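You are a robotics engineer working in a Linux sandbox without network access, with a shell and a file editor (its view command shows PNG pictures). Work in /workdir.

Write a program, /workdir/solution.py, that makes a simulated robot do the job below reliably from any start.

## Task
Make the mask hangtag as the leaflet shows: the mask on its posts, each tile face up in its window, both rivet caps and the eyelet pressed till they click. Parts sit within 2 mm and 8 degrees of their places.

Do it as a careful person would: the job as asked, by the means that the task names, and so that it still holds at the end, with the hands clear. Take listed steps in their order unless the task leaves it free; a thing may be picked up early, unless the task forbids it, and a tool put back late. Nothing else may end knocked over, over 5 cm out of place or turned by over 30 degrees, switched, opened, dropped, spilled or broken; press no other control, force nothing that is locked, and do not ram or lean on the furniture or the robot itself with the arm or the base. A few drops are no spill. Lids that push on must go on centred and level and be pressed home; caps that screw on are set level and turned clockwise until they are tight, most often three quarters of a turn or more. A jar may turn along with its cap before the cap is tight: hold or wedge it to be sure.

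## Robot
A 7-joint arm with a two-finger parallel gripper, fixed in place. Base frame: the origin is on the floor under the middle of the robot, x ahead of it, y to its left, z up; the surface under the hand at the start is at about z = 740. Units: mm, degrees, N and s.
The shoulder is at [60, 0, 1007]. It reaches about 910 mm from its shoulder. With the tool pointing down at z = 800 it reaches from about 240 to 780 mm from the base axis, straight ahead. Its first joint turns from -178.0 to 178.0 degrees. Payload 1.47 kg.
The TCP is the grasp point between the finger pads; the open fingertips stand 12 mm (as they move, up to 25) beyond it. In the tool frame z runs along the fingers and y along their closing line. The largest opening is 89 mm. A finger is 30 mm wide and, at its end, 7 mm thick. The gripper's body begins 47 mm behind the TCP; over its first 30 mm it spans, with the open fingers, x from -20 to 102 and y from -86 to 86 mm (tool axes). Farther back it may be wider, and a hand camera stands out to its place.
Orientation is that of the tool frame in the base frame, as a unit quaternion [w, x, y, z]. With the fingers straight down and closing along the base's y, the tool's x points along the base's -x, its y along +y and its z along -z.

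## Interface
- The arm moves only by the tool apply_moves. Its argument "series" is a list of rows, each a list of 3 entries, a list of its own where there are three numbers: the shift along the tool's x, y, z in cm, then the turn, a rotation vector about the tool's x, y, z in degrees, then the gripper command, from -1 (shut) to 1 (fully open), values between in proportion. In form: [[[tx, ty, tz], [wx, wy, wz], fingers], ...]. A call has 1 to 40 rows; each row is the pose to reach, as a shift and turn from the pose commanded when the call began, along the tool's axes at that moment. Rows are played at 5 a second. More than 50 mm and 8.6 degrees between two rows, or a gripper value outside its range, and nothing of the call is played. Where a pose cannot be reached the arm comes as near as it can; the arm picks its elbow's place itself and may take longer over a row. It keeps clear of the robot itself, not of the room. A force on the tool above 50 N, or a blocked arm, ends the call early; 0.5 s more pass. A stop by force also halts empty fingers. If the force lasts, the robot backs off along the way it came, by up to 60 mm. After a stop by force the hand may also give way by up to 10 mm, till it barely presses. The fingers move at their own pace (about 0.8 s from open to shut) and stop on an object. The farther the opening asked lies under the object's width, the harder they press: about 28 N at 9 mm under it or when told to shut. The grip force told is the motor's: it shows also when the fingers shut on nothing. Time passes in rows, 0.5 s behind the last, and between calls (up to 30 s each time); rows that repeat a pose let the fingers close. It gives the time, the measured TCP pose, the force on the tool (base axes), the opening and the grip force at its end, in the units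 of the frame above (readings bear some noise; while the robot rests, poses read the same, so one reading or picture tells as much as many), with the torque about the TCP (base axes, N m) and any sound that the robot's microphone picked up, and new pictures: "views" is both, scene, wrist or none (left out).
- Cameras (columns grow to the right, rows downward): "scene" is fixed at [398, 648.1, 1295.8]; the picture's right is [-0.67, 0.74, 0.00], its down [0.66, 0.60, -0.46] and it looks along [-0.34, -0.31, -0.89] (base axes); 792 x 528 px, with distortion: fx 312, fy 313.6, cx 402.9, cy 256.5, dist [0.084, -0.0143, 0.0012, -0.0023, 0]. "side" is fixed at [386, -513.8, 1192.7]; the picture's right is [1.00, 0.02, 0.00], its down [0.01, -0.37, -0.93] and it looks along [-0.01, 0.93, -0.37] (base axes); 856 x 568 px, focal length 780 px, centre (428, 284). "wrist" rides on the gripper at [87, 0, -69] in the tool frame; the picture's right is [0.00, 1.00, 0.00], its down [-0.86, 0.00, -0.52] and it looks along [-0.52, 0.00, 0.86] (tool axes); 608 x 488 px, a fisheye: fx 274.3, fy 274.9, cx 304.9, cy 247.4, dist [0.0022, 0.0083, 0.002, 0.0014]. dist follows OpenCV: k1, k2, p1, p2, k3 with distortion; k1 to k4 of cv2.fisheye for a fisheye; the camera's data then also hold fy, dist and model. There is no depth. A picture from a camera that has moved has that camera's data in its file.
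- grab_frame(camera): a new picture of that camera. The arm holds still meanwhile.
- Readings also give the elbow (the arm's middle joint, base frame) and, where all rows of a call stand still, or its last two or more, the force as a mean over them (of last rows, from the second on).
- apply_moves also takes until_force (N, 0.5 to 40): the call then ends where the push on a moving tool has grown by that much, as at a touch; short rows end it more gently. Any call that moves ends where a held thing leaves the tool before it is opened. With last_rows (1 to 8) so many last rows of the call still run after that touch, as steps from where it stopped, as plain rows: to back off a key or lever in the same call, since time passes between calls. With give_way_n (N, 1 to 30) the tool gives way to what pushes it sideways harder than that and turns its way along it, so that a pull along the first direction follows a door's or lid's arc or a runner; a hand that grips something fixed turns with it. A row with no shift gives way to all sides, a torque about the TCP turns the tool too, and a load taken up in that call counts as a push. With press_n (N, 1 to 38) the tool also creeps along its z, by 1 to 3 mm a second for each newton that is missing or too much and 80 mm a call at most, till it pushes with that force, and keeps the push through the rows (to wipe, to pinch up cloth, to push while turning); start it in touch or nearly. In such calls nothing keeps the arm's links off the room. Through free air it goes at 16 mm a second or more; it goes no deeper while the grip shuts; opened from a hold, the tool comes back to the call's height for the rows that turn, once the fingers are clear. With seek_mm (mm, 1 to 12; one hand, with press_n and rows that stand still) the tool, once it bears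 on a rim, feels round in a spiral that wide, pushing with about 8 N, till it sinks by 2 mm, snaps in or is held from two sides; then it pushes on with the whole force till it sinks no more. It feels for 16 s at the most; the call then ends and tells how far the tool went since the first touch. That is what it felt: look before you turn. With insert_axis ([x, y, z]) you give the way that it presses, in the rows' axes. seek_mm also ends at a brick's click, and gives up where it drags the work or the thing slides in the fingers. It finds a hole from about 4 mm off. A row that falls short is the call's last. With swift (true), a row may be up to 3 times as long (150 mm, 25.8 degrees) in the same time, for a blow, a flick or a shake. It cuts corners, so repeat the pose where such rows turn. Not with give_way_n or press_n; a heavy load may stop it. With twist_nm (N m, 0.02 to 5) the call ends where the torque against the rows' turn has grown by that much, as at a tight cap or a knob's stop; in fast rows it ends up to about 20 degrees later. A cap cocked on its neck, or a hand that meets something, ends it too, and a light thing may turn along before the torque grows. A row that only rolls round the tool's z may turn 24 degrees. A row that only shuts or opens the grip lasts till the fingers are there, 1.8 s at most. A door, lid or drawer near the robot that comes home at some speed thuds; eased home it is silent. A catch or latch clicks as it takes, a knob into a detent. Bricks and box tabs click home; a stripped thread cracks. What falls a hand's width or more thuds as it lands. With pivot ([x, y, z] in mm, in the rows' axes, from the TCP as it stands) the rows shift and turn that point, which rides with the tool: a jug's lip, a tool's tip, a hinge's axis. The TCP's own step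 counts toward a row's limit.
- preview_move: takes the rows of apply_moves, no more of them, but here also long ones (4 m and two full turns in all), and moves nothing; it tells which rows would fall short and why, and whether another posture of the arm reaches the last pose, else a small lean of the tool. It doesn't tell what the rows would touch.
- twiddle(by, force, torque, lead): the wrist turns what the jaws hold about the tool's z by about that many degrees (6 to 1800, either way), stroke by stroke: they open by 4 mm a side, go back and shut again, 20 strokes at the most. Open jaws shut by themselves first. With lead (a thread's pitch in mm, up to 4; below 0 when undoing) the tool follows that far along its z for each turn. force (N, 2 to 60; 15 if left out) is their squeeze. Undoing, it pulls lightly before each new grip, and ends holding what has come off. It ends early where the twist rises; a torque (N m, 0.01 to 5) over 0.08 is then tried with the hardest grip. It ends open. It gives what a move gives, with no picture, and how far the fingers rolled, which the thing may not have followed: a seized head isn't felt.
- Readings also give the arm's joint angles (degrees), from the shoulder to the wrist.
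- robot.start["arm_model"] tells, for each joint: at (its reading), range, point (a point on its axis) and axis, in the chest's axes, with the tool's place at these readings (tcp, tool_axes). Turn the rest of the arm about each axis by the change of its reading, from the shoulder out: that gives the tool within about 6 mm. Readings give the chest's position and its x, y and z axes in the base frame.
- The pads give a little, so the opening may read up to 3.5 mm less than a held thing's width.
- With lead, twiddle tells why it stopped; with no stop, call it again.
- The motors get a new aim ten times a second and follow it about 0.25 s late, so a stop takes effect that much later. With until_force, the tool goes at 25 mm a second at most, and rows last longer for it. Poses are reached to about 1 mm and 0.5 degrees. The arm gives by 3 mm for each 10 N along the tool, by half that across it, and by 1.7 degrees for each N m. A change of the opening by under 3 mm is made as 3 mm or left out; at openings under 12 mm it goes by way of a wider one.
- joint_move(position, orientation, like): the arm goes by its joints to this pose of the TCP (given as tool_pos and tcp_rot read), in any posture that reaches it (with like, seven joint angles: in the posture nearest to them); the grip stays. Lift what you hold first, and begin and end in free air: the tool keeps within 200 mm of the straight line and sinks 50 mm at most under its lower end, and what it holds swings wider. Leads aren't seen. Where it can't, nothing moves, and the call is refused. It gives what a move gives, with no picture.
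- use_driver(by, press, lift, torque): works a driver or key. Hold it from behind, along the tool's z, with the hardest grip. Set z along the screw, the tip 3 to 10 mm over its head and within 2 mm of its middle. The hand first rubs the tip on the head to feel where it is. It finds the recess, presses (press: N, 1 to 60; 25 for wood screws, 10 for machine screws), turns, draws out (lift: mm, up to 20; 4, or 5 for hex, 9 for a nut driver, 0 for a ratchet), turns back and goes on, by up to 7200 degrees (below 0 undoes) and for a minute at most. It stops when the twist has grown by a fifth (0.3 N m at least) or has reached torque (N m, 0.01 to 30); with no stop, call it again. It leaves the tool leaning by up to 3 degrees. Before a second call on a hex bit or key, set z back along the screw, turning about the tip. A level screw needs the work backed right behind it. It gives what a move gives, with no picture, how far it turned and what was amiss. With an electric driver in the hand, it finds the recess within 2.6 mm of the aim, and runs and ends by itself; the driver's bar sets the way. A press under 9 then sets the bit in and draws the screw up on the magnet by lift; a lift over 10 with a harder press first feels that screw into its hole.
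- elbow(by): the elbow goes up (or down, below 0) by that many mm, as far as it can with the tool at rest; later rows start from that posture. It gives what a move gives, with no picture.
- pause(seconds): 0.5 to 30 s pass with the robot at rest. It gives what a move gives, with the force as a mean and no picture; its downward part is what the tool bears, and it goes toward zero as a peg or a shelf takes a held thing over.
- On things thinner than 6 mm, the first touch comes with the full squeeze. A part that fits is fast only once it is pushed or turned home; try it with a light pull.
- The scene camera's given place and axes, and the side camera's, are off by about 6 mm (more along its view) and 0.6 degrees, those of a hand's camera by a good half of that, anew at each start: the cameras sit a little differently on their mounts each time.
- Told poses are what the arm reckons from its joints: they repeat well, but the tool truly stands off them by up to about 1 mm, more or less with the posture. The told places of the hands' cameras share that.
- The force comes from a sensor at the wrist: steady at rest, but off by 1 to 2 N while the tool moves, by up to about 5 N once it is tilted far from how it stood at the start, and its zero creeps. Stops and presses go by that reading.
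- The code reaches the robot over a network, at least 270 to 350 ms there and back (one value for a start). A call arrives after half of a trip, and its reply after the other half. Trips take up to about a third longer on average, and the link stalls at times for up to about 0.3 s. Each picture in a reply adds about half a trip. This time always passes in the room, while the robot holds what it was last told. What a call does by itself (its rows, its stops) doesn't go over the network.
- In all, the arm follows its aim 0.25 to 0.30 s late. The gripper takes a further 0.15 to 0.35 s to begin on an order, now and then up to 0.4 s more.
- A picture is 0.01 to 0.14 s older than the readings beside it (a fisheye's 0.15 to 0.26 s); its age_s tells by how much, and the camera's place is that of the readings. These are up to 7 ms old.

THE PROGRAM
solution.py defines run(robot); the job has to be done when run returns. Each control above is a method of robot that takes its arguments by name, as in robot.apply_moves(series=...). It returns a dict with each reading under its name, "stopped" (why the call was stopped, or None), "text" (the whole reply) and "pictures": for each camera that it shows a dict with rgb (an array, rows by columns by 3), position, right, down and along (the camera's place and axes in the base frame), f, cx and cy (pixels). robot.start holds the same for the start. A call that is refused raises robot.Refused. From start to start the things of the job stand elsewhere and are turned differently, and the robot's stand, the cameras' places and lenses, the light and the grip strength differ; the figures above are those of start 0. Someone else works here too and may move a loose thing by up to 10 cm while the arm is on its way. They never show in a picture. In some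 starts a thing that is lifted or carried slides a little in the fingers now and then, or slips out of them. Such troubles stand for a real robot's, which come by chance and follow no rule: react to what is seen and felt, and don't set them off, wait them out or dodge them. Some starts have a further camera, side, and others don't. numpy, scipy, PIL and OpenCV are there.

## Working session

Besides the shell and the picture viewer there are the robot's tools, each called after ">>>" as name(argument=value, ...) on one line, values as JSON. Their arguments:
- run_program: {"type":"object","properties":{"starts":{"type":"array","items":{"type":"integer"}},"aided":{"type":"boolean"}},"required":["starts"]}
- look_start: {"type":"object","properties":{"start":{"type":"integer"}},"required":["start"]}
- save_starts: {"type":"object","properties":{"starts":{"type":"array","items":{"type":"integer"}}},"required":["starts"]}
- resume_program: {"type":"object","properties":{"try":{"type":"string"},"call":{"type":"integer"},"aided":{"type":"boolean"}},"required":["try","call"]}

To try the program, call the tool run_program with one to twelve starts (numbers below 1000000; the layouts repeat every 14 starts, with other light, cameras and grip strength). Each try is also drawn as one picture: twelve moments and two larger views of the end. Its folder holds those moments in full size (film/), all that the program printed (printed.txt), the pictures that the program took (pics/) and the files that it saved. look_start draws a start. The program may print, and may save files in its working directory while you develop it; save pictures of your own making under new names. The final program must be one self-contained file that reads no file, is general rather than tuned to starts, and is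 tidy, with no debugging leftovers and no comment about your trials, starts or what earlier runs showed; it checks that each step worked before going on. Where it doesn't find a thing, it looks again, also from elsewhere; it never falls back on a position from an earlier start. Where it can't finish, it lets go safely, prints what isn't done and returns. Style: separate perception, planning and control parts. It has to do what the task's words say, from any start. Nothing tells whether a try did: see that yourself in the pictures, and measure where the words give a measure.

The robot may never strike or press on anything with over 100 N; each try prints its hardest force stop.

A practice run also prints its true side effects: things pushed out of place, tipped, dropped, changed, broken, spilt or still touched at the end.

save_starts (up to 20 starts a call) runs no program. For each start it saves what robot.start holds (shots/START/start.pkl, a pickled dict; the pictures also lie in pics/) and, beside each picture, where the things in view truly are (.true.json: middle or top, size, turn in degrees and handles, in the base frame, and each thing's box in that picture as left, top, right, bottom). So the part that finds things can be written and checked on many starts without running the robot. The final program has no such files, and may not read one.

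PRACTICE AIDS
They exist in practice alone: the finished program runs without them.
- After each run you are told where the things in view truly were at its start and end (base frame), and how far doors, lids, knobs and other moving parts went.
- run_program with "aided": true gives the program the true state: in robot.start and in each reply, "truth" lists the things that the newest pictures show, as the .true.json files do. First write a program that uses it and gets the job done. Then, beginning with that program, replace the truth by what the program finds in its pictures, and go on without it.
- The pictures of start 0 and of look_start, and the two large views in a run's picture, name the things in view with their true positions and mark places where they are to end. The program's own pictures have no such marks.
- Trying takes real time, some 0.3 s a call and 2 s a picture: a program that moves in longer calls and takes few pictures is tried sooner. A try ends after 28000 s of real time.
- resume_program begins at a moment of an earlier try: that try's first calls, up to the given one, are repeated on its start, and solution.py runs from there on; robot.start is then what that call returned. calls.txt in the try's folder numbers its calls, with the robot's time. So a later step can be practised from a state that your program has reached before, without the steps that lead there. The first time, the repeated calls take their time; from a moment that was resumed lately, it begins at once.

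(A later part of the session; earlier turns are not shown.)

```bash
cd /workdir; python3 -c "
import pickle,json,glob
for s in range(20):
    d=pickle.load(open(f'shots/{s}/start.pkl','rb'))
    print('==',s,d['tool_pos'],d['tcp_rot'],d['chest position'],d['joint angles'],list(d['pictures']))
    for c,p in d['pictures'].items(): print('   ',c,p['rgb'].shape,p['position'],p['along'],p['f'],p.get('dist'),p.get('model'))
    T={}
    for f in glob.glob(f'shots/{s}/pics/*.true.json'):
        for t in json.load(open(f))['things']:
            T[(t['name'],tuple(t['centre']))]=t
    for k in sorted(T):
        t=T[k]; print('      ',t['name'],t['centre'],t['size'],t['yaw'],t['tilt'],t['foot_top_z'])
" > /tmp/all.txt; head -c 29000 /tmp/all.txt
```

```text
== 0 [153.0, 486.6, 998.5] [0.001, -0.002, 1.0, 0.0] [0.0, 0.1, 1007.0] [78.5, 3.8, 0.7, 107.2, -0.1, 69.0, -100.9] ['scene', 'wrist', 'side']
    scene (528, 792, 3) [ 398.   648.1 1295.8] [-0.3439 -0.3127 -0.8854] 312.0 [ 0.084  -0.0143  0.0012 -0.0023  0.    ] radial
    wrist (488, 608, 3) [  66.3  486.9 1067.8] [ 0.5183  0.0029 -0.8552] 274.3 [0.0022 0.0083 0.002  0.0014] fisheye
    side (568, 856, 3) [ 386.  -513.8 1192.7] [-0.0146  0.9282 -0.3718] 780.3 None None
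       arched tile [592.0, 131.0, 745.0] [24.0, 18.0, 11.0] 61.0 0 [740.0, 751.0]
       chipboard mask [283.0, 509.0, 756.0] [51.0, 78.0, 4.0] -45.0 0 [754.0, 758.0]
       eyelet [162.0, 531.0, 745.0] [20.0, 20.0, 10.0] 36.0 0 [740.0, 749.0]
       jumbo hangtag [392.0, 350.0, 757.0] [110.0, 210.0, 16.0] -45.0 0 [749.0, 765.0]
       oblong tile [481.0, 213.0, 745.0] [26.0, 14.0, 11.0] 136.0 0 [740.0, 751.0]
       oval tile [539.0, 231.0, 745.0] [27.0, 17.0, 11.0] 63.0 0 [740.0, 751.0]
       rivet cap [171.0, 306.0, 745.0] [12.0, 12.0, 10.0] 133.0 0 [740.0, 750.0]
       rivet cap [472.0, 259.0, 745.0] [12.0, 12.0, 10.0] -121.0 0 [740.0, 750.0]
       round tile [500.0, 92.0, 745.0] [21.0, 21.0, 11.0] 174.0 0 [740.0, 751.0]
       square tile [433.0, 79.0, 745.0] [19.0, 19.0, 11.0] 79.0 0 [740.0, 751.0]
       triangular tile [396.0, 187.0, 745.0] [25.0, 22.0, 11.0] 113.0 0 [740.0, 751.0]
== 1 [199.7, 361.7, 990.3] [0.0, 0.0, 1.0, 0.0] [0.0, -0.1, 1006.9] [65.3, -16.5, 3.3, 130.1, 1.0, 66.5, -112.0] ['scene', 'wrist', 'side']
    scene (528, 792, 3) [ 223.9 -496.1 1459. ] [ 0.6669  0.6615 -0.3431] 309.3 [ 0.084  -0.0143  0.0012 -0.0023  0.    ] radial
    wrist (488, 608, 3) [ 113.2  362.2 1059.6] [ 5.168e-01  3.000e-04 -8.561e-01] 274.3 [0.0022 0.0083 0.002  0.0014] fisheye
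    side (568, 856, 3) [-537.9  570.6 1081.6] [ 0.9465 -0.2444 -0.2105] 780.3 None None
       arched tile [262.0, 515.0, 745.0] [24.0, 18.0, 11.0] -82.0 0 [740.0, 751.0]
       chipboard mask [246.0, 624.0, 756.0] [51.0, 78.0, 4.0] -40.0 0 [754.0, 758.0]
       eyelet [183.0, 535.0, 745.0] [20.0, 20.0, 10.0] 137.0 0 [740.0, 749.0]
       jumbo hangtag [357.0, 456.0, 757.0] [110.0, 210.0, 16.0] -45.0 0 [749.0, 765.0]
       oblong tile [214.0, 344.0, 745.0] [26.0, 14.0, 11.0] -114.0 0 [740.0, 751.0]
       oval tile [537.0, 375.0, 745.0] [27.0, 17.0, 11.0] 36.0 0 [740.0, 751.0]
       rivet cap [285.0, 716.0, 745.0] [12.0, 12.0, 10.0] 1.0 0 [740.0, 750.0]
       rivet cap [388.0, 319.0, 745.0] [12.0, 12.0, 10.0] -125.0 0 [740.0, 750.0]
       round tile [433.0, 330.0, 745.0] [21.0, 21.0, 11.0] -129.0 0 [740.0, 751.0]
       square tile [528.0, 287.0, 745.0] [19.0, 19.0, 11.0] -116.0 0 [740.0, 751.0]
       triangular tile [343.0, 203.0, 745.0] [25.0, 22.0, 11.0] -96.0 0 [740.0, 751.0]
== 2 [327.3, 238.2, 990.3] [0.0, 0.0, 1.0, -0.001] [-0.0, 0.0, 1006.9] [43.4, -22.5, -1.5, 135.2, -0.7, 67.4, -137.7] ['scene', 'wrist', 'side']
    scene (528, 792, 3) [  51.1 -494.8 1458.5] [ 0.1903  0.8868 -0.4212] 348.5 [ 0.084  -0.0143  0.0012 -0.0023  0.    ] radial
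    wrist (488, 608, 3) [ 240.6  239.1 1059.6] [ 0.5182 -0.0019 -0.8552] 274.3 [0.0022 0.0083 0.002  0.0014] fisheye
    side (568, 856, 3) [-194.4  911.5 1164. ] [ 0.6921 -0.6207 -0.3685] 737.2 None None
       arched tile [701.0, 101.0, 745.0] [24.0, 18.0, 11.0] 15.0 0 [740.0, 751.0]
       chipboard mask [323.0, 546.0, 756.0] [51.0, 78.0, 4.0] -41.0 0 [754.0, 758.0]
       eyelet [225.0, 430.0, 745.0] [20.0, 20.0, 10.0] 149.0 0 [740.0, 749.0]
       jumbo hangtag [428.0, 386.0, 757.0] [110.0, 210.0, 16.0] -45.0 0 [749.0, 765.0]
       oblong tile [619.0, 123.0, 745.0] [26.0, 14.0, 11.0] -129.0 0 [740.0, 751.0]
       oval tile [450.0, 226.0, 745.0] [27.0, 17.0, 11.0] -54.0 0 [740.0, 751.0]
       rivet cap [251.0, 624.0, 745.0] [12.0, 12.0, 10.0] -12.0 0 [740.0, 750.0]
       rivet cap [400.0, 583.0, 745.0] [12.0, 12.0, 10.0] -180.0 0 [740.0, 750.0]
       round tile [543.0, 295.0, 745.0] [21.0, 21.0, 11.0] 61.0 0 [740.0, 751.0]
       square tile [478.0, 99.0, 745.0] [19.0, 19.0, 11.0] 126.0 0 [740.0, 751.0]
       triangular tile [488.0, 284.0, 745.0] [25.0, 22.0, 11.0] -112.0 0 [740.0, 751.0]
== 3 [224.6, 354.2, 1084.1] [0.0, 0.0, 1.0, 0.0] [0.1, -0.0, 1007.1] [65.7, -16.9, -0.5, 115.0, -0.1, 81.9, -114.8] ['scene', 'wrist', 'side']
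    scene (528, 792, 3) [  52.4  647.1 1456.6] [ 0.4105 -0.5008 -0.7621] 337.5 [ 0.084  -0.0143  0.0012 -0.0023  0.    ] radial
    wrist (488, 608, 3) [ 137.5  354.  1152.7] [ 0.5164 -0.0013 -0.8564] 274.3 [0.0022 0.0083 0.002  0.0014] fisheye
    side (568, 856, 3) [-697.   557.5 1202.5] [ 0.9544 -0.1048 -0.2795] 780.3 None None
       arched tile [637.0, 196.0, 745.0] [24.0, 18.0, 11.0] 8.0 0 [740.0, 751.0]
       chipboard mask [389.0, 615.0, 756.0] [51.0, 78.0, 4.0] -45.0 0 [754.0, 758.0]
       eyelet [270.0, 672.0, 745.0] [20.0, 20.0, 10.0] -51.0 0 [740.0, 749.0]
       jumbo hangtag [498.0, 456.0, 757.0] [110.0, 210.0, 16.0] -45.0 0 [749.0, 765.0]
       oblong tile [763.0, 303.0, 745.0] [26.0, 14.0, 11.0] 75.0 0 [740.0, 751.0]
       oval tile [506.0, 284.0, 745.0] [27.0, 17.0, 11.0] -144.0 0 [740.0, 751.0]
       rivet cap [183.0, 514.0, 745.0] [12.0, 12.0, 10.0] -92.0 0 [740.0, 750.0]
       rivet cap [300.0, 759.0, 745.0] [12.0, 12.0, 10.0] 166.0 0 [740.0, 750.0]
       round tile [556.0, 369.0, 745.0] [21.0, 21.0, 11.0] 79.0 0 [740.0, 751.0]
       square tile [586.0, 339.0, 745.0] [19.0, 19.0, 11.0] -82.0 0 [740.0, 751.0]
       triangular tile [659.0, 252.0, 745.0] [25.0, 22.0, 11.0] 58.0 0 [740.0, 751.0]
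== 4 [461.7, 31.6, 999.7] [0.0, 0.0, 1.0, 0.0] [-0.0, 0.1, 1007.0] [53.3, -19.8, -43.4, 125.7, -14.4, 69.6, -163.2] ['scene', 'wrist', 'side']
    scene (528, 792, 3) [ 219.3  646.9 1456.1] [-0.1274 -0.5324 -0.8369] 404.3 [ 0.084  -0.0143  0.0012 -0.0023  0.    ] radial
    wrist (488, 608, 3) [ 374.6   31.4 1069.1] [ 0.516  -0.0011 -0.8566] 274.3 [0.0022 0.0083 0.002  0.0014] fisheye
    side (568, 856, 3) [-313.2  521.3 1225.1] [ 0.8479 -0.3257 -0.4184] 780.3 None None
       arched tile [480.0, 195.0, 745.0] [24.0, 18.0, 11.0] 142.0 0 [740.0, 751.0]
       blue ring [778.0, -85.0, 749.0] [48.0, 48.0, 18.0] -45.0 0 [740.0, 758.0]
       chipboard mask [329.0, 473.0, 756.0] [51.0, 78.0, 4.0] -44.0 0 [754.0, 758.0]
       eyelet [349.0, 408.0, 745.0] [20.0, 20.0, 10.0] 97.0 0 [740.0, 749.0]
       jumbo hangtag [428.0, 315.0, 757.0] [110.0, 210.0, 16.0] -45.0 0 [749.0, 765.0]
       oblong tile [676.0, 47.0, 745.0] [26.0, 14.0, 11.0] 40.0 0 [740.0, 751.0]
       oval tile [550.0, 262.0, 745.0] [27.0, 17.0, 11.0] -138.0 0 [740.0, 751.0]
       rivet cap [206.0, 286.0, 745.0] [12.0, 12.0, 10.0] -103.0 0 [740.0, 750.0]
       rivet cap [260.0, 396.0, 745.0] [12.0, 12.0, 10.0] 147.0 0 [740.0, 750.0]
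       round tile [256.0, 339.0, 745.0] [21.0, 21.0, 11.0] 74.0 0 [740.0, 751.0]
       spacer [711.0, -138.0, 744.0] [32.0, 32.0, 9.0] -45.0 0 [740.0, 749.0]
       spacer [757.0, -184.0, 744.0] [32.0, 32.0, 9.0] -45.0 0 [740.0, 749.0]
       square tile [559.0, 29.0, 745.0] [19.0, 19.0, 11.0] -178.0 0 [740.0, 751.0]
       triangular tile [576.0, 81.0, 745.0] [25.0, 22.0, 11.0] 82.0 0 [740.0, 751.0]
== 5 [455.0, 84.7, 1064.7] [0.0, 0.001, 1.0, 0.001] [0.1, -0.1, 1007.2] [92.6, -39.0, -58.7, 113.9, -32.5, 89.0, -138.7] ['scene', 'wrist', 'side']
    scene (528, 792, 3) [ 221.2  496.3 1296.6] [ 0.2147 -0.6191 -0.7554] 267.4 [ 0.084  -0.0143  0.0012 -0.0023  0.    ] radial
    wrist (488, 608, 3) [ 368.2   83.9 1134.1] [ 0.5168 -0.0015 -0.8561] 274.3 [0.0022 0.0083 0.002  0.0014] fisheye
    side (568, 856, 3) [-236.4  336.5 1235.8] [ 0.8819 -0.0947 -0.4617] 744.2 None None
       arched tile [454.0, 114.0, 745.0] [24.0, 18.0, 11.0] 129.0 0 [740.0, 751.0]
       chipboard mask [351.0, 495.0, 756.0] [51.0, 78.0, 4.0] -47.0 0 [754.0, 758.0]
       eyelet [288.0, 438.0, 745.0] [20.0, 20.0, 10.0] 68.0 0 [740.0, 749.0]
       jumbo hangtag [463.0, 350.0, 757.0] [110.0, 210.0, 16.0] -45.0 0 [749.0, 765.0]
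       oblong tile [747.0, 96.0, 745.0] [26.0, 14.0, 11.0] -117.0 0 [740.0, 751.0]
       oval tile [548.0, 186.0, 745.0] [27.0, 17.0, 11.0] 139.0 0 [740.0, 751.0]
       rivet cap [288.0, 356.0, 745.0] [12.0, 12.0, 10.0] -2.0 0 [740.0, 750.0]
       rivet cap [432.0, 479.0, 745.0] [12.0, 12.0, 10.0] 29.0 0 [740.0, 750.0]
       round tile [319.0, 406.0, 745.0] [21.0, 21.0, 11.0] -128.0 0 [740.0, 751.0]
       square tile [597.0, 316.0, 745.0] [19.0, 19.0, 11.0] 112.0 0 [740.0, 751.0]
       triangular tile [630.0, 222.0, 745.0] [25.0, 22.0, 11.0] 42.0 0 [740.0, 751.0]
== 6 [299.1, 310.8, 1029.2] [0.0, 0.0, 1.0, 0.0] [0.2, 0.0, 1007.1] [51.7, -16.7, 0.6, 123.8, 0.2, 72.9, -127.7] ['scene', 'wrist', 'side']
    scene (528, 792, 3) [ 397.7 -495.8 1297.6] [-0.3992  0.7133 -0.576 ] 393.3 [ 0.084  -0.0143  0.0012 -0.0023  0.    ] radial
    wrist (488, 608, 3) [ 212.   310.2 1098.5] [ 5.178e-01 -3.000e-04 -8.555e-01] 274.3 [0.0022 0.0083 0.002  0.0014] fisheye
    side (568, 856, 3) [-318.   895.6 1162.6] [ 0.8113 -0.4842 -0.3277] 780.3 None None
       arched tile [474.0, 376.0, 745.0] [24.0, 18.0, 11.0] -6.0 0 [740.0, 751.0]
       chipboard mask [285.0, 654.0, 756.0] [51.0, 78.0, 4.0] -35.0 0 [754.0, 758.0]
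       eyelet [277.0, 380.0, 745.0] [20.0, 20.0, 10.0] -96.0 0 [740.0, 749.0]
       jumbo hangtag [392.0, 492.0, 757.0] [110.0, 210.0, 16.0] -45.0 0 [749.0, 765.0]
       oblong tile [634.0, 393.0, 745.0] [26.0, 14.0, 11.0] -6.0 0 [740.0, 751.0]
       oval tile [602.0, 233.0, 745.0] [27.0, 17.0, 11.0] -58.0 0 [740.0, 751.0]
       rivet cap [180.0, 450.0, 745.0] [12.0, 12.0, 10.0] -55.0 0 [740.0, 750.0]
       rivet cap [554.0, 501.0, 745.0] [12.0, 12.0, 10.0] -60.0 0 [740.0, 750.0]
       round tile [243.0, 499.0, 745.0] [21.0, 21.0, 11.0] -159.0 0 [740.0, 751.0]
       square tile [548.0, 403.0, 745.0] [19.0, 19.0, 11.0] 79.0 0 [740.0, 751.0]
       triangular tile [450.0, 277.0, 745.0] [25.0, 22.0, 11.0] 58.0 0 [740.0, 751.0]
== 7 [235.5, 285.6, 1082.7] [0.0, 0.0, 1.0, -0.001] [0.0, -0.0, 1006.9] [58.3, -27.7, 0.1, 124.1, 0.0, 83.6, -121.6] ['scene', 'wrist', 'side']
    scene (528, 792, 3) [  48.8 -644.5 1459.6] [-0.2202  0.9438 -0.2463] 295.5 [ 0.084  -0.0143  0.0012 -0.0023  0.    ] radial
    wrist (488, 608, 3) [ 148.3  285.2 1151.9] [ 0.5151 -0.0014 -0.8572] 274.3 [0.0022 0.0083 0.002  0.0014] fisheye
    side (568, 856, 3) [-355.5  360.  1159.4] [ 0.9431 -0.0449 -0.3294] 780.3 None None
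       arched tile [757.0, 260.0, 745.0] [24.0, 18.0, 11.0] -174.0 0 [740.0, 751.0]
       chipboard mask [389.0, 545.0, 756.0] [51.0, 78.0, 4.0] -45.0 0 [754.0, 758.0]
       eyelet [290.0, 593.0, 745.0] [20.0, 20.0, 10.0] -54.0 0 [740.0, 749.0]
       jumbo hangtag [498.0, 386.0, 757.0] [110.0, 210.0, 16.0] -45.0 0 [749.0, 765.0]
       oblong tile [357.0, 385.0, 745.0] [26.0, 14.0, 11.0] 26.0 0 [740.0, 751.0]
       oval tile [603.0, 77.0, 745.0] [27.0, 17.0, 11.0] 116.0 0 [740.0, 751.0]
       rivet cap [261.0, 472.0, 745.0] [12.0, 12.0, 10.0] 73.0 0 [740.0, 750.0]
       rivet cap [403.0, 459.0, 745.0] [12.0, 12.0, 10.0] 146.0 0 [740.0, 750.0]
       round tile [702.0, 133.0, 745.0] [21.0, 21.0, 11.0] -45.0 0 [740.0, 751.0]
       square tile [527.0, 213.0, 745.0] [19.0, 19.0, 11.0] 113.0 0 [740.0, 751.0]
       triangular tile [628.0, 300.0, 745.0] [25.0, 22.0, 11.0] -11.0 0 [740.0, 751.0]
== 8 [421.8, -1.1, 1036.3] [0.0, 0.0, 1.0, 0.0] [-0.0, -0.0, 1007.0] [76.6, -49.5, -53.2, 125.0, -37.5, 90.0, -144.4] ['scene', 'wrist', 'side']
    scene (528, 792, 3) [  54.7  500.1 1457.5] [ 0.7997  0.0197 -0.6   ] 274.3 [ 0.084  -0.0143  0.0012 -0.0023  0.    ] radial
    wrist (488, 608, 3) [ 3.3470e+02 -5.0000e-01  1.1054e+03] [ 5.164e-01 -6.000e-04 -8.563e-01] 274.3 [0.0022 0.0083 0.002  0.0014] fisheye
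    side (568, 856, 3) [-320.9  734.  1064.6] [ 0.9084 -0.3496 -0.2293] 771.1 None None
       arched tile [515.0, 550.0, 745.0] [24.0, 18.0, 11.0] -125.0 0 [740.0, 751.0]
       chipboard mask [424.0, 578.0, 756.0] [51.0, 78.0, 4.0] -22.0 0 [754.0, 758.0]
       eyelet [241.0, 551.0, 745.0] [20.0, 20.0, 10.0] -105.0 0 [740.0, 749.0]
       oblong tile [383.0, 452.0, 745.0] [26.0, 14.0, 11.0] 8.0 0 [740.0, 751.0]
       oval tile [547.0, 238.0, 745.0] [27.0, 17.0, 11.0] -127.0 0 [740.0, 751.0]
       rivet cap [343.0, 608.0, 745.0] [12.0, 12.0, 10.0] 57.0 0 [740.0, 750.0]
       rivet cap [368.0, 361.0, 745.0] [12.0, 12.0, 10.0] -132.0 0 [740.0, 750.0]
       round tile [647.0, 273.0, 745.0] [21.0, 21.0, 11.0] 8.0 0 [740.0, 751.0]
       square tile [711.0, 259.0, 745.0] [19.0, 19.0, 11.0] -17.0 0 [740.0, 751.0]
       triangular tile [604.0, 219.0, 745.0] [25.0, 22.0, 11.0] 122.0 0 [740.0, 751.0]
== 9 [357.9, 134.1, 985.2] [0.0, 0.0, 1.0, 0.0] [0.1, 0.0, 1007.0] [56.2, -32.8, -27.0, 140.5, -15.2, 70.1, -141.6] ['scene', 'wrist', 'side']
    scene (528, 792, 3) [ 400.1  497.9 1295.5] [ 0.0116 -0.3553 -0.9347] 258.0 [ 0.084  -0.0143  0.0012 -0.0023  0.    ] radial
    wrist (488, 608, 3) [ 271.   133.5 1054.2] [ 5.180e-01 -7.000e-04 -8.554e-01] 274.3 [0.0022 0.0083 0.002  0.0014] fisheye
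    side (568, 856, 3) [-609.6  959.7 1348.1] [ 0.7976 -0.4601 -0.3899] 780.3 None None
       arched tile [653.0, 323.0, 745.0] [24.0, 18.0, 11.0] 5.0 0 [740.0, 751.0]
       chipboard mask [380.0, 617.0, 756.0] [51.0, 78.0, 4.0] -47.0 0 [754.0, 758.0]
       eyelet [238.0, 455.0, 745.0] [20.0, 20.0, 10.0] -41.0 0 [740.0, 749.0]
       jumbo hangtag [498.0, 456.0, 757.0] [110.0, 210.0, 16.0] -45.0 0 [749.0, 765.0]
       oblong tile [559.0, 110.0, 745.0] [26.0, 14.0, 11.0] -133.0 0 [740.0, 751.0]
       oval tile [567.0, 227.0, 745.0] [27.0, 17.0, 11.0] 63.0 0 [740.0, 751.0]
       rivet cap [262.0, 696.0, 745.0] [12.0, 12.0, 10.0] -153.0 0 [740.0, 750.0]
       rivet cap [291.0, 488.0, 745.0] [12.0, 12.0, 10.0] 165.0 0 [740.0, 750.0]
       round tile [373.0, 319.0, 745.0] [21.0, 21.0, 11.0] -56.0 0 [740.0, 751.0]
       square tile [274.0, 403.0, 745.0] [19.0, 19.0, 11.0] -81.0 0 [740.0, 751.0]
       triangular tile [493.0, 288.0, 745.0] [25.0, 22.0, 11.0] -173.0 0 [740.0, 751.0]
== 10 [362.8, 148.9, 1040.3] [0.0, 0.0, 1.0, 0.0] [-0.2, -0.1, 1007.0] [64.7, -33.0, -29.8, 130.5, -16.1, 79.3, -137.9] ['scene', 'wrist', 'side']
    scene (528, 792, 3) [  49.4 -495.1 1297.8] [-0.1157  0.8246 -0.5538] 369.7 [ 0.084  -0.0143  0.0012 -0.0023  0.    ] radial
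    wrist (488, 608, 3) [ 275.6  148.8 1109.2] [ 0.5181 -0.0024 -0.8553] 274.3 [0.0022 0.0083 0.002  0.0014] fisheye
    side (568, 856, 3) [-313.1  281.6 1245.5] [ 0.9023  0.0871 -0.4221] 780.3 None None
       arched tile [799.0, 315.0, 745.0] [24.0, 18.0, 11.0] -150.0 0 [740.0, 751.0]
       chipboard mask [389.0, 615.0, 756.0] [51.0, 78.0, 4.0] -45.0 0 [754.0, 758.0]
       eyelet [282.0, 455.0, 745.0] [20.0, 20.0, 10.0] -73.0 0 [740.0, 749.0]
       jumbo hangtag [498.0, 456.0, 757.0] [110.0, 210.0, 16.0] -45.0 0 [749.0, 765.0]
       oblong tile [553.0, 158.0, 745.0] [26.0, 14.0, 11.0] 145.0 0 [740.0, 751.0]
       oval tile [352.0, 341.0, 745.0] [27.0, 17.0, 11.0] -116.0 0 [740.0, 751.0]
       rivet cap [308.0, 502.0, 745.0] [12.0, 12.0, 10.0] 171.0 0 [740.0, 750.0]
       rivet cap [463.0, 260.0, 745.0] [12.0, 12.0, 10.0] -30.0 0 [740.0, 750.0]
       round tile [392.0, 499.0, 745.0] [21.0, 21.0, 11.0] -38.0 0 [740.0, 751.0]
       square tile [669.0, 248.0, 745.0] [19.0, 19.0, 11.0] -142.0 0 [740.0, 751.0]
       triangular tile [588.0, 280.0, 745.0] [25.0, 22.0, 11.0] -93.0 0 [740.0, 751.0]
== 11 [321.4, 411.7, 1013.6] [0.0, -0.001, 1.0, -0.001] [-0.1, -0.1, 1006.9] [57.4, 2.0, 0.2, 106.8, 0.0, 71.2, -122.5] ['scene', 'wrist', 'side']
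    scene (528, 792, 3) [ 400.7 -643.9 1296.3] [ 0.0934  0.7866 -0.6103] 297.3 [ 0.084  -0.0143  0.0012 -0.0023  0.    ] radial
    wrist (488, 608, 3) [ 234.3  412.  1082.7] [ 0.5173 -0.0009 -0.8558] 274.3 [0.0022 0.0083 0.002  0.0014] fisheye
    side (568, 856, 3) [-425.7  819.2 1133.4] [ 0.8302 -0.4511 -0.3275] 780.3 None None
       arched tile [316.0, 506.0, 745.0] [24.0, 18.0, 11.0] -19.0 0 [740.0, 751.0]
       chipboard mask [283.0, 580.0, 756.0] [51.0, 78.0, 4.0] -45.0 0 [754.0, 758.0]
       eyelet [165.0, 699.0, 745.0] [20.0, 20.0, 10.0] 40.0 0 [740.0, 749.0]
       hangtag leaflet [558.0, 670.0, 873.0] [420.0, 193.0, 265.0] -41.0 0 [740.0, 1005.0]
       jumbo hangtag [392.0, 421.0, 757.0] [110.0, 210.0, 16.0] -45.0 0 [749.0, 765.0]
       oblong tile [549.0, 211.0, 745.0] [26.0, 14.0, 11.0] -88.0 0 [740.0, 751.0]
       oval tile [625.0, 214.0, 745.0] [27.0, 17.0, 11.0] -154.0 0 [740.0, 751.0]
       rivet cap [154.0, 646.0, 745.0] [12.0, 12.0, 10.0] -73.0 0 [740.0, 750.0]
       rivet cap [255.0, 443.0, 745.0] [12.0, 12.0, 10.0] 30.0 0 [740.0, 750.0]
       round tile [433.0, 215.0, 745.0] [21.0, 21.0, 11.0] 101.0 0 [740.0, 751.0]
       square tile [503.0, 385.0, 745.0] [19.0, 19.0, 11.0] -32.0 0 [740.0, 751.0]
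       triangular tile [551.0, 125.0, 745.0] [25.0, 22.0, 11.0] -14.0 0 [740.0, 751.0]
== 12 [375.3, 104.4, 1091.9] [0.0, -0.001, 1.0, 0.0] [0.0, 0.0, 1007.0] [73.4, -39.0, -37.3, 121.7, -22.4, 91.0, -137.7] ['scene', 'wrist', 'side']
    scene (528, 792, 3) [ 219.9  645.9 1296.8] [-0.024  -0.7064 -0.7074] 290.3 [ 0.084  -0.0143  0.0012 -0.0023  0.    ] radial
    wrist (488, 608, 3) [ 288.1  104.  1161.2] [ 0.5168  0.0015 -0.8561] 274.3 [0.0022 0.0083 0.002  0.0014] fisheye
    side (568, 856, 3) [-588.3  364.9 1120.5] [ 0.9517 -0.0497 -0.3029] 772.0 None None
       arched tile [372.0, 240.0, 745.0] [24.0, 18.0, 11.0] 77.0 0 [740.0, 751.0]
       chipboard mask [251.0, 535.0, 756.0] [51.0, 78.0, 4.0] -50.0 0 [754.0, 758.0]
       eyelet [159.0, 368.0, 745.0] [20.0, 20.0, 10.0] -46.0 0 [740.0, 749.0]
       jumbo hangtag [357.0, 386.0, 757.0] [110.0, 210.0, 16.0] -45.0 0 [749.0, 765.0]
       oblong tile [539.0, 225.0, 745.0] [26.0, 14.0, 11.0] -29.0 0 [740.0, 751.0]
       oval tile [601.0, 91.0, 745.0] [27.0, 17.0, 11.0] -133.0 0 [740.0, 751.0]
       rivet cap [-18.0, 519.0, 745.0] [12.0, 12.0, 10.0] 41.0 0 [740.0, 750.0]
       rivet cap [225.0, 291.0, 745.0] [12.0, 12.0, 10.0] -38.0 0 [740.0, 750.0]
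       round tile [360.0, 537.0, 745.0] [21.0, 21.0, 11.0] -67.0 0 [740.0, 751.0]
       square tile [178.0, 294.0, 745.0] [19.0, 19.0, 11.0] 83.0 0 [740.0, 751.0]
       triangular tile [436.0, 251.0, 745.0] [25.0, 22.0, 11.0] 84.0 0 [740.0, 751.0]
== 13 [440.2, 256.4, 1068.2] [0.0, 0.0, 1.0, 0.0] [-0.0, -0.1, 1006.9] [34.1, -4.1, -0.1, 104.9, 0.0, 79.2, -146.0] ['scene', 'wrist', 'side']
    scene (528, 792, 3) [  52.7 -495.6 1298.1] [ 0.4568  0.7443 -0.4871] 303.4 [ 0.084  -0.0143  0.0012 -0.0023  0.    ] radial
    wrist (488, 608, 3) [ 353.6  256.1 1137.3] [ 5.166e-01  4.000e-04 -8.563e-01] 274.3 [0.0022 0.0083 0.002  0.0014] fisheye
    side (568, 856, 3) [-1.0000e+00  6.9820e+02  1.0585e+03] [ 0.6011 -0.762  -0.2411] 780.3 None None
       arched tile [340.0, -79.0, 745.0] [24.0, 18.0, 11.0] -169.0 0 [740.0, 751.0]
       chipboard mask [560.0, 310.0, 756.0] [51.0, 78.0, 4.0] -90.0 0 [754.0, 758.0]
       eyelet [478.0, 253.0, 745.0] [20.0, 20.0, 10.0] 168.0 0 [740.0, 749.0]
       jumbo hangtag [525.0, 120.0, 757.0] [110.0, 210.0, 16.0] -90.0 0 [749.0, 765.0]
       oblong tile [642.0, 31.0, 745.0] [26.0, 14.0, 11.0] -173.0 0 [740.0, 751.0]
       oval tile [338.0, -10.0, 745.0] [27.0, 17.0, 11.0] -177.0 0 [740.0, 751.0]
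       rivet cap [375.0, 256.0, 745.0] [12.0, 12.0, 10.0] -83.0 0 [740.0, 750.0]
       rivet cap [548.0, -3.0, 745.0] [12.0, 12.0, 10.0] -8.0 0 [740.0, 750.0]
       round tile [484.0, -93.0, 745.0] [21.0, 21.0, 11.0] -100.0 0 [740.0, 751.0]
       square tile [640.0, -255.0, 745.0] [19.0, 19.0, 11.0] -46.0 0 [740.0, 751.0]
       triangular tile [499.0, -5.0, 745.0] [25.0, 22.0, 11.0] 165.0 0 [740.0, 751.0]
== 14 [421.5, -5.7, 1020.6] [0.0, 0.0, 1.0, 0.0] [-0.1, -0.0, 1007.1] [76.7, -51.1, -54.7, 127.2, -39.5, 88.8, -143.9] ['scene', 'wrist', 'side']
    scene (528, 792, 3) [ 222.3  647.4 1456.3] [ 0.3844 -0.4492 -0.8065] 316.2 [ 0.084  -0.0143  0.0012 -0.0023  0.    ] radial
    wrist (488, 608, 3) [ 335.4   -5.8 1089.8] [ 5.182e-01 -1.000e-04 -8.553e-01] 274.3 [0.0022 0.0083 0.002  0.0014] fisheye
    side (568, 856, 3) [ 592.2 -508.2 1053.8] [-0.3003  0.9301 -0.2114] 780.3 None None
       arched tile [592.0, 131.0, 745.0] [24.0, 18.0, 11.0] 61.0 0 [740.0, 751.0]
       blue ring [742.0, -49.0, 749.0] [48.0, 48.0, 18.0] -45.0 0 [740.0, 758.0]
       chipboard mask [283.0, 509.0, 756.0] [51.0, 78.0, 4.0] -45.0 0 [754.0, 758.0]
       eyelet [162.0, 531.0, 745.0] [20.0, 20.0, 10.0] 36.0 0 [740.0, 749.0]
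       jumbo hangtag [392.0, 350.0, 757.0] [110.0, 210.0, 16.0] -45.0 0 [749.0, 765.0]
       oblong tile [481.0, 213.0, 745.0] [26.0, 14.0, 11.0] 136.0 0 [740.0, 751.0]
       oval tile [539.0, 231.0, 745.0] [27.0, 17.0, 11.0] 63.0 0 [740.0, 751.0]
       rivet cap [171.0, 306.0, 745.0] [12.0, 12.0, 10.0] 133.0 0 [740.0, 750.0]
       rivet cap [472.0, 259.0, 745.0] [12.0, 12.0, 10.0] -121.0 0 [740.0, 750.0]
       round tile [500.0, 92.0, 745.0] [21.0, 21.0, 11.0] 174.0 0 [740.0, 751.0]
       spacer [675.0, -102.0, 744.0] [32.0, 32.0, 9.0] -45.0 0 [740.0, 749.0]
       spacer [721.0, -148.0, 744.0] [32.0, 32.0, 9.0] -45.0 0 [740.0, 749.0]
       square tile [433.0, 79.0, 745.0] [19.0, 19.0, 11.0] 79.0 0 [740.0, 751.0]
       triangular tile [396.0, 187.0, 745.0] [25.0, 22.0, 11.0] 113.0 0 [740.0, 751.0]
== 15 [214.9, 426.3, 1018.1] [0.0, 0.0, 1.0, 0.0] [0.0, 0.1, 1007.0] [67.0, -4.6, 2.9, 113.7, 0.2, 71.0, -110.2] ['scene', 'wrist', 'side']
    scene (528, 792, 3) [ 399.   498.7 1295.4] [-0.1695 -0.2267 -0.9591] 291.5 [ 0.084  -0.0143  0.0012 -0.0023  0.    ] radial
    wrist (488, 608, 3) [ 128.8  426.1 1087.1] [ 5.182e-01 -5.000e-04 -8.553e-01] 274.3 [0.0022 0.0083 0.002  0.0014] fisheye
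    side (568, 856, 3) [ 573.1 -424.2 1226.6] [-0.2522  0.8909 -0.3777] 764.5 None None
       arched tile [262.0, 515.0, 745.0] [24.0, 18.0, 11.0] -82.0 0 [740.0, 751.0]
       chipboard mask [246.0, 624.0, 756.0] [51.0, 78.0, 4.0] -40.0 0 [754.0, 758.0]
       eyelet [183.0, 535.0, 745.0] [20.0, 20.0, 10.0] 137.0 0 [740.0, 749.0]
       jumbo hangtag [357.0, 456.0, 757.0] [110.0, 210.0, 16.0] -45.0 0 [749.0, 765.0]
       oblong tile [214.0, 344.0, 745.0] [26.0, 14.0, 11.0] -114.0 0 [740.0, 751.0]
       oval tile [537.0, 375.0, 745.0] [27.0, 17.0, 11.0] 36.0 0 [740.0, 751.0]
       rivet cap [285.0, 716.0, 745.0] [12.0, 12.0, 10.0] 1.0 0 [740.0, 750.0]
       rivet cap [388.0, 319.0, 745.0] [12.0, 12.0, 10.0] -125.0 0 [740.0, 750.0]
       round tile [433.0, 330.0, 745.0] [21.0, 21.0, 11.0] -129.0 0 [740.0, 751.0]
       square tile [528.0, 287.0, 745.0] [19.0, 19.0, 11.0] -116.0 0 [740.0, 751.0]
       triangular tile [343.0, 203.0, 745.0] [25.0, 22.0, 11.0] -96.0 0 [740.0, 751.0]
== 16 [175.2, 407.2, 1078.1] [0.0, 0.0, 1.0, 0.0] [0.1, 0.1, 1007.2] [74.2, -10.8, 0.0, 110.3, 0.0, 80.5, -105.8] ['scene', 'wrist', 'side']
    scene (528, 792, 3) [ 403.2 -646.2 1297.8] [ 0.5419  0.6491 -0.5339] 261.9 [ 0.084  -0.0143  0.0012 -0.0023  0.    ] radial
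    wrist (488, 608, 3) [  87.6  407.1 1147. ] [ 5.185e-01  5.000e-04 -8.551e-01] 274.3 [0.0022 0.0083 0.002  0.0014] fisheye
    side (568, 856, 3) [-427.   565.4 1142.9] [ 0.9174 -0.2593 -0.302 ] 735.6 None None
       arched tile [701.0, 101.0, 745.0] [24.0, 18.0, 11.0] 15.0 0 [740.0, 751.0]
       chipboard mask [323.0, 546.0, 756.0] [51.0, 78.0, 4.0] -41.0 0 [754.0, 758.0]
       eyelet [225.0, 430.0, 745.0] [20.0, 20.0, 10.0] 149.0 0 [740.0, 749.0]
       jumbo hangtag [428.0, 386.0, 757.0] [110.0, 210.0, 16.0] -45.0 0 [749.0, 765.0]
       oblong tile [619.0, 123.0, 745.0] [26.0, 14.0, 11.0] -129.0 0 [740.0, 751.0]
       oval tile [450.0, 226.0, 745.0] [27.0, 17.0, 11.0] -54.0 0 [740.0, 751.0]
       rivet cap [251.0, 624.0, 745.0] [12.0, 12.0, 10.0] -12.0 0 [740.0, 750.0]
       rivet cap [400.0, 583.0, 745.0] [12.0, 12.0, 10.0] -180.0 0 [740.0, 750.0]
       round tile [543.0, 295.0, 745.0] [21.0, 21.0, 11.0] 61.0 0 [740.0, 751.0]
       square tile [478.0, 99.0, 745.0] [19.0, 19.0, 11.0] 126.0 0 [740.0, 751.0]
       triangular tile [488.0, 284.0, 745.0] [25.0, 22.0, 11.0] -112.0 0 [740.0, 751.0]
== 17 [459.8, -55.4, 1055.4] [0.0, 0.0, 1.0, 0.0] [0.2, 0.0, 1007.0] [-94.3, -46.2, 60.0, 114.8, 38.7, 92.2, 137.6] ['scene', 'wrist', 'side']
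    scene (528, 792, 3) [ 398.6  646.6 1296.4] [-0.2306 -0.57   -0.7886] 258.0 [ 0.084  -0.0143  0.0012 -0.0023  0.    ] radial
    wrist (488, 608, 3) [ 373.4  -54.9 1124.3] [ 0.5181  0.001  -0.8554] 274.3 [0.0022 0.0083 0.002  0.0014] fisheye
    side (568, 856, 3) [-462.1  539.7 1137.6] [ 0.943  -0.161  -0.2913] 780.3 None None
       arched tile [637.0, 196.0, 745.0] [24.0, 18.0, 11.0] 8.0 0 [740.0, 751.0]
       chipboard mask [389.0, 615.0, 756.0] [51.0, 78.0, 4.0] -45.0 0 [754.0, 758.0]
       eyelet [270.0, 672.0, 745.0] [20.0, 20.0, 10.0] -51.0 0 [740.0, 749.0]
       oblong tile [763.0, 303.0, 745.0] [26.0, 14.0, 11.0] 75.0 0 [740.0, 751.0]
       oval tile [506.0, 284.0, 745.0] [27.0, 17.0, 11.0] -144.0 0 [740.0, 751.0]
       rivet cap [183.0, 514.0, 745.0] [12.0, 12.0, 10.0] -92.0 0 [740.0, 750.0]
       rivet cap [300.0, 759.0, 745.0] [12.0, 12.0, 10.0] 166.0 0 [740.0, 750.0]
       round tile [556.0, 369.0, 745.0] [21.0, 21.0, 11.0] 79.0 0 [740.0, 751.0]
       square tile [586.0, 339.0, 745.0] [19.0, 19.0, 11.0] -82.0 0 [740.0, 751.0]
       triangular tile [659.0, 252.0, 745.0] [25.0, 22.0, 11.0] 58.0 0 [740.0, 751.0]
== 18 [449.0, -113.1, 994.7] [0.0, -0.001, 1.0, 0.0] [0.0, -0.0, 1007.2] [-103.3, -50.0, 65.0, 122.8, 44.2, 85.6, 126.4] ['scene', 'wrist', 'side']
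    scene (528, 792, 3) [ 221.6 -645.9 1297.1] [ 0.2899  0.694  -0.6591] 326.5 [ 0.084  -0.0143  0.0012 -0.0023  0.    ] radial
    wrist (488, 608, 3) [ 361.9 -114.  1063.9] [ 5.182e-01  5.000e-04 -8.552e-01] 274.3 [0.0022 0.0083 0.002  0.0014] fisheye
    side (568, 856, 3) [-286.8  630.6 1126.9] [ 0.8526 -0.4286 -0.299 ] 780.3 None None
       arched tile [480.0, 195.0, 745.0] [24.0, 18.0, 11.0] 142.0 0 [740.0, 751.0]
       blue ring [778.0, -85.0, 749.0] [48.0, 48.0, 18.0] -45.0 0 [740.0, 758.0]
       chipboard mask [329.0, 473.0, 756.0] [51.0, 78.0, 4.0] -44.0 0 [754.0, 758.0]
       eyelet [349.0, 408.0, 745.0] [20.0, 20.0, 10.0] 97.0 0 [740.0, 749.0]
       oblong tile [676.0, 47.0, 745.0] [26.0, 14.0, 11.0] 40.0 0 [740.0, 751.0]
       oval tile [550.0, 262.0, 745.0] [27.0, 17.0, 11.0] -138.0 0 [740.0, 751.0]
       rivet cap [206.0, 286.0, 745.0] [12.0, 12.0, 10.0] -103.0 0 [740.0, 750.0]
       rivet cap [260.0, 396.0, 745.0] [12.0, 12.0, 10.0] 147.0 0 [740.0, 750.0]
       round tile [256.0, 339.0, 745.0] [21.0, 21.0, 11.0] 74.0 0 [740.0, 751.0]
       spacer [711.0, -138.0, 744.0] [32.0, 32.0, 9.0] -45.0 0 [740.0, 749.0]
       spacer [757.0, -184.0, 744.0] [32.0, 32.0, 9.0] -45.0 0 [740.0, 749.0]
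       spacer [803.0, -229.0, 744.0] [32.0, 32.0, 9.0] -45.0 0 [740.0, 749.0]
       square tile [559.0, 29.0, 745.0] [19.0, 19.0, 11.0] -178.0 0 [740.0, 751.0]
       triangular tile [576.0, 81.0, 745.0] [25.0, 22.0, 11.0] 82.0 0 [740.0, 751.0]
== 19 [300.7, 413.8, 1056.7] [0.0, 0.0, 1.0, 0.0] [-0.1, 0.1, 1007.1] [59.4, -0.2, 0.4, 102.3, 0.0, 77.8, -120.2] ['scene', 'wrist', 'side']
    scene (528, 792, 3) [  49.6 -644.2 1300.1] [-0.0756  0.9839 -0.1617] 370.5 [ 0.084  -0.0143  0.0012 -0.0023  0.    ] radial
    wrist (488, 608, 3) [ 214.3  413.8 1126.1] [ 0.5179  0.0012 -0.8554] 274.3 [0.0022 0.0083 0.002  0.0014] fisheye
    side (568, 856, 3) [-161.   609.4 1234. ] [ 0.8026 -0.366  -0.4711] 698.2 None None
       arched tile [454.0, 114.0, 745.0] [24.0, 18.0, 11.0] 129.0 0 [740.0, 751.0]
       chipboard mask [351.0, 495.0, 756.0] [51.0, 78.0, 4.0] -47.0 0 [754.0, 758.0]
       eyelet [288.0, 438.0, 745.0] [20.0, 20.0, 10.0] 68.0 0 [740.0, 749.0]
       jumbo hangtag [463.0, 350.0, 757.0] [110.0, 210.0, 16.0] -45.0 0 [749.0, 765.0]
       oblong tile [747.0, 96.0, 745.0] [26.0, 14.0, 11.0] -117.0 0 [740.0, 751.0]
       oval tile [548.0, 186.0, 745.0] [27.0, 17.0, 11.0] 139.0 0 [740.0, 751.0]
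       rivet cap [288.0, 356.0, 745.0] [12.0, 12.0, 10.0] -2.0 0 [740.0, 750.0]
       rivet cap [432.0, 479.0, 745.0] [12.0, 12.0, 10.0] 29.0 0 [740.0, 750.0]
       round tile [319.0, 406.0, 745.0] [21.0, 21.0, 11.0] -128.0 0 [740.0, 751.0]
       square tile [597.0, 316.0, 745.0] [19.0, 19.0, 11.0] 112.0 0 [740.0, 751.0]
       triangular tile [630.0, 222.0, 745.0] [25.0, 22.0, 11.0] 42.0 0 [740.0, 751.0]
```

```bash
cd /workdir; mkdir -p v; python3 -c "
import cv2,numpy as np
ims=[cv2.resize(cv2.imread(f'shots/{s}/pics/000_side.png'),(480,318),interpolation=cv2.INTER_AREA) for s in range(16)]
for s,i in enumerate(ims): cv2.putText(i,str(s),(5,20),0,0.7,(0,255,255),2)
cv2.imwrite('v/sides.png',np.vstack([np.hstack(ims[r*4:r*4+4]) for r in range(4)]))
im=cv2.imread('shots/0/pics/000_side.png')[80:360,430:770]
cv2.imwrite('v/leaf.png',cv2.resize(im,None,fx=4,fy=4,interpolation=cv2.INTER_CUBIC))
"
```

```text
(no output)
```

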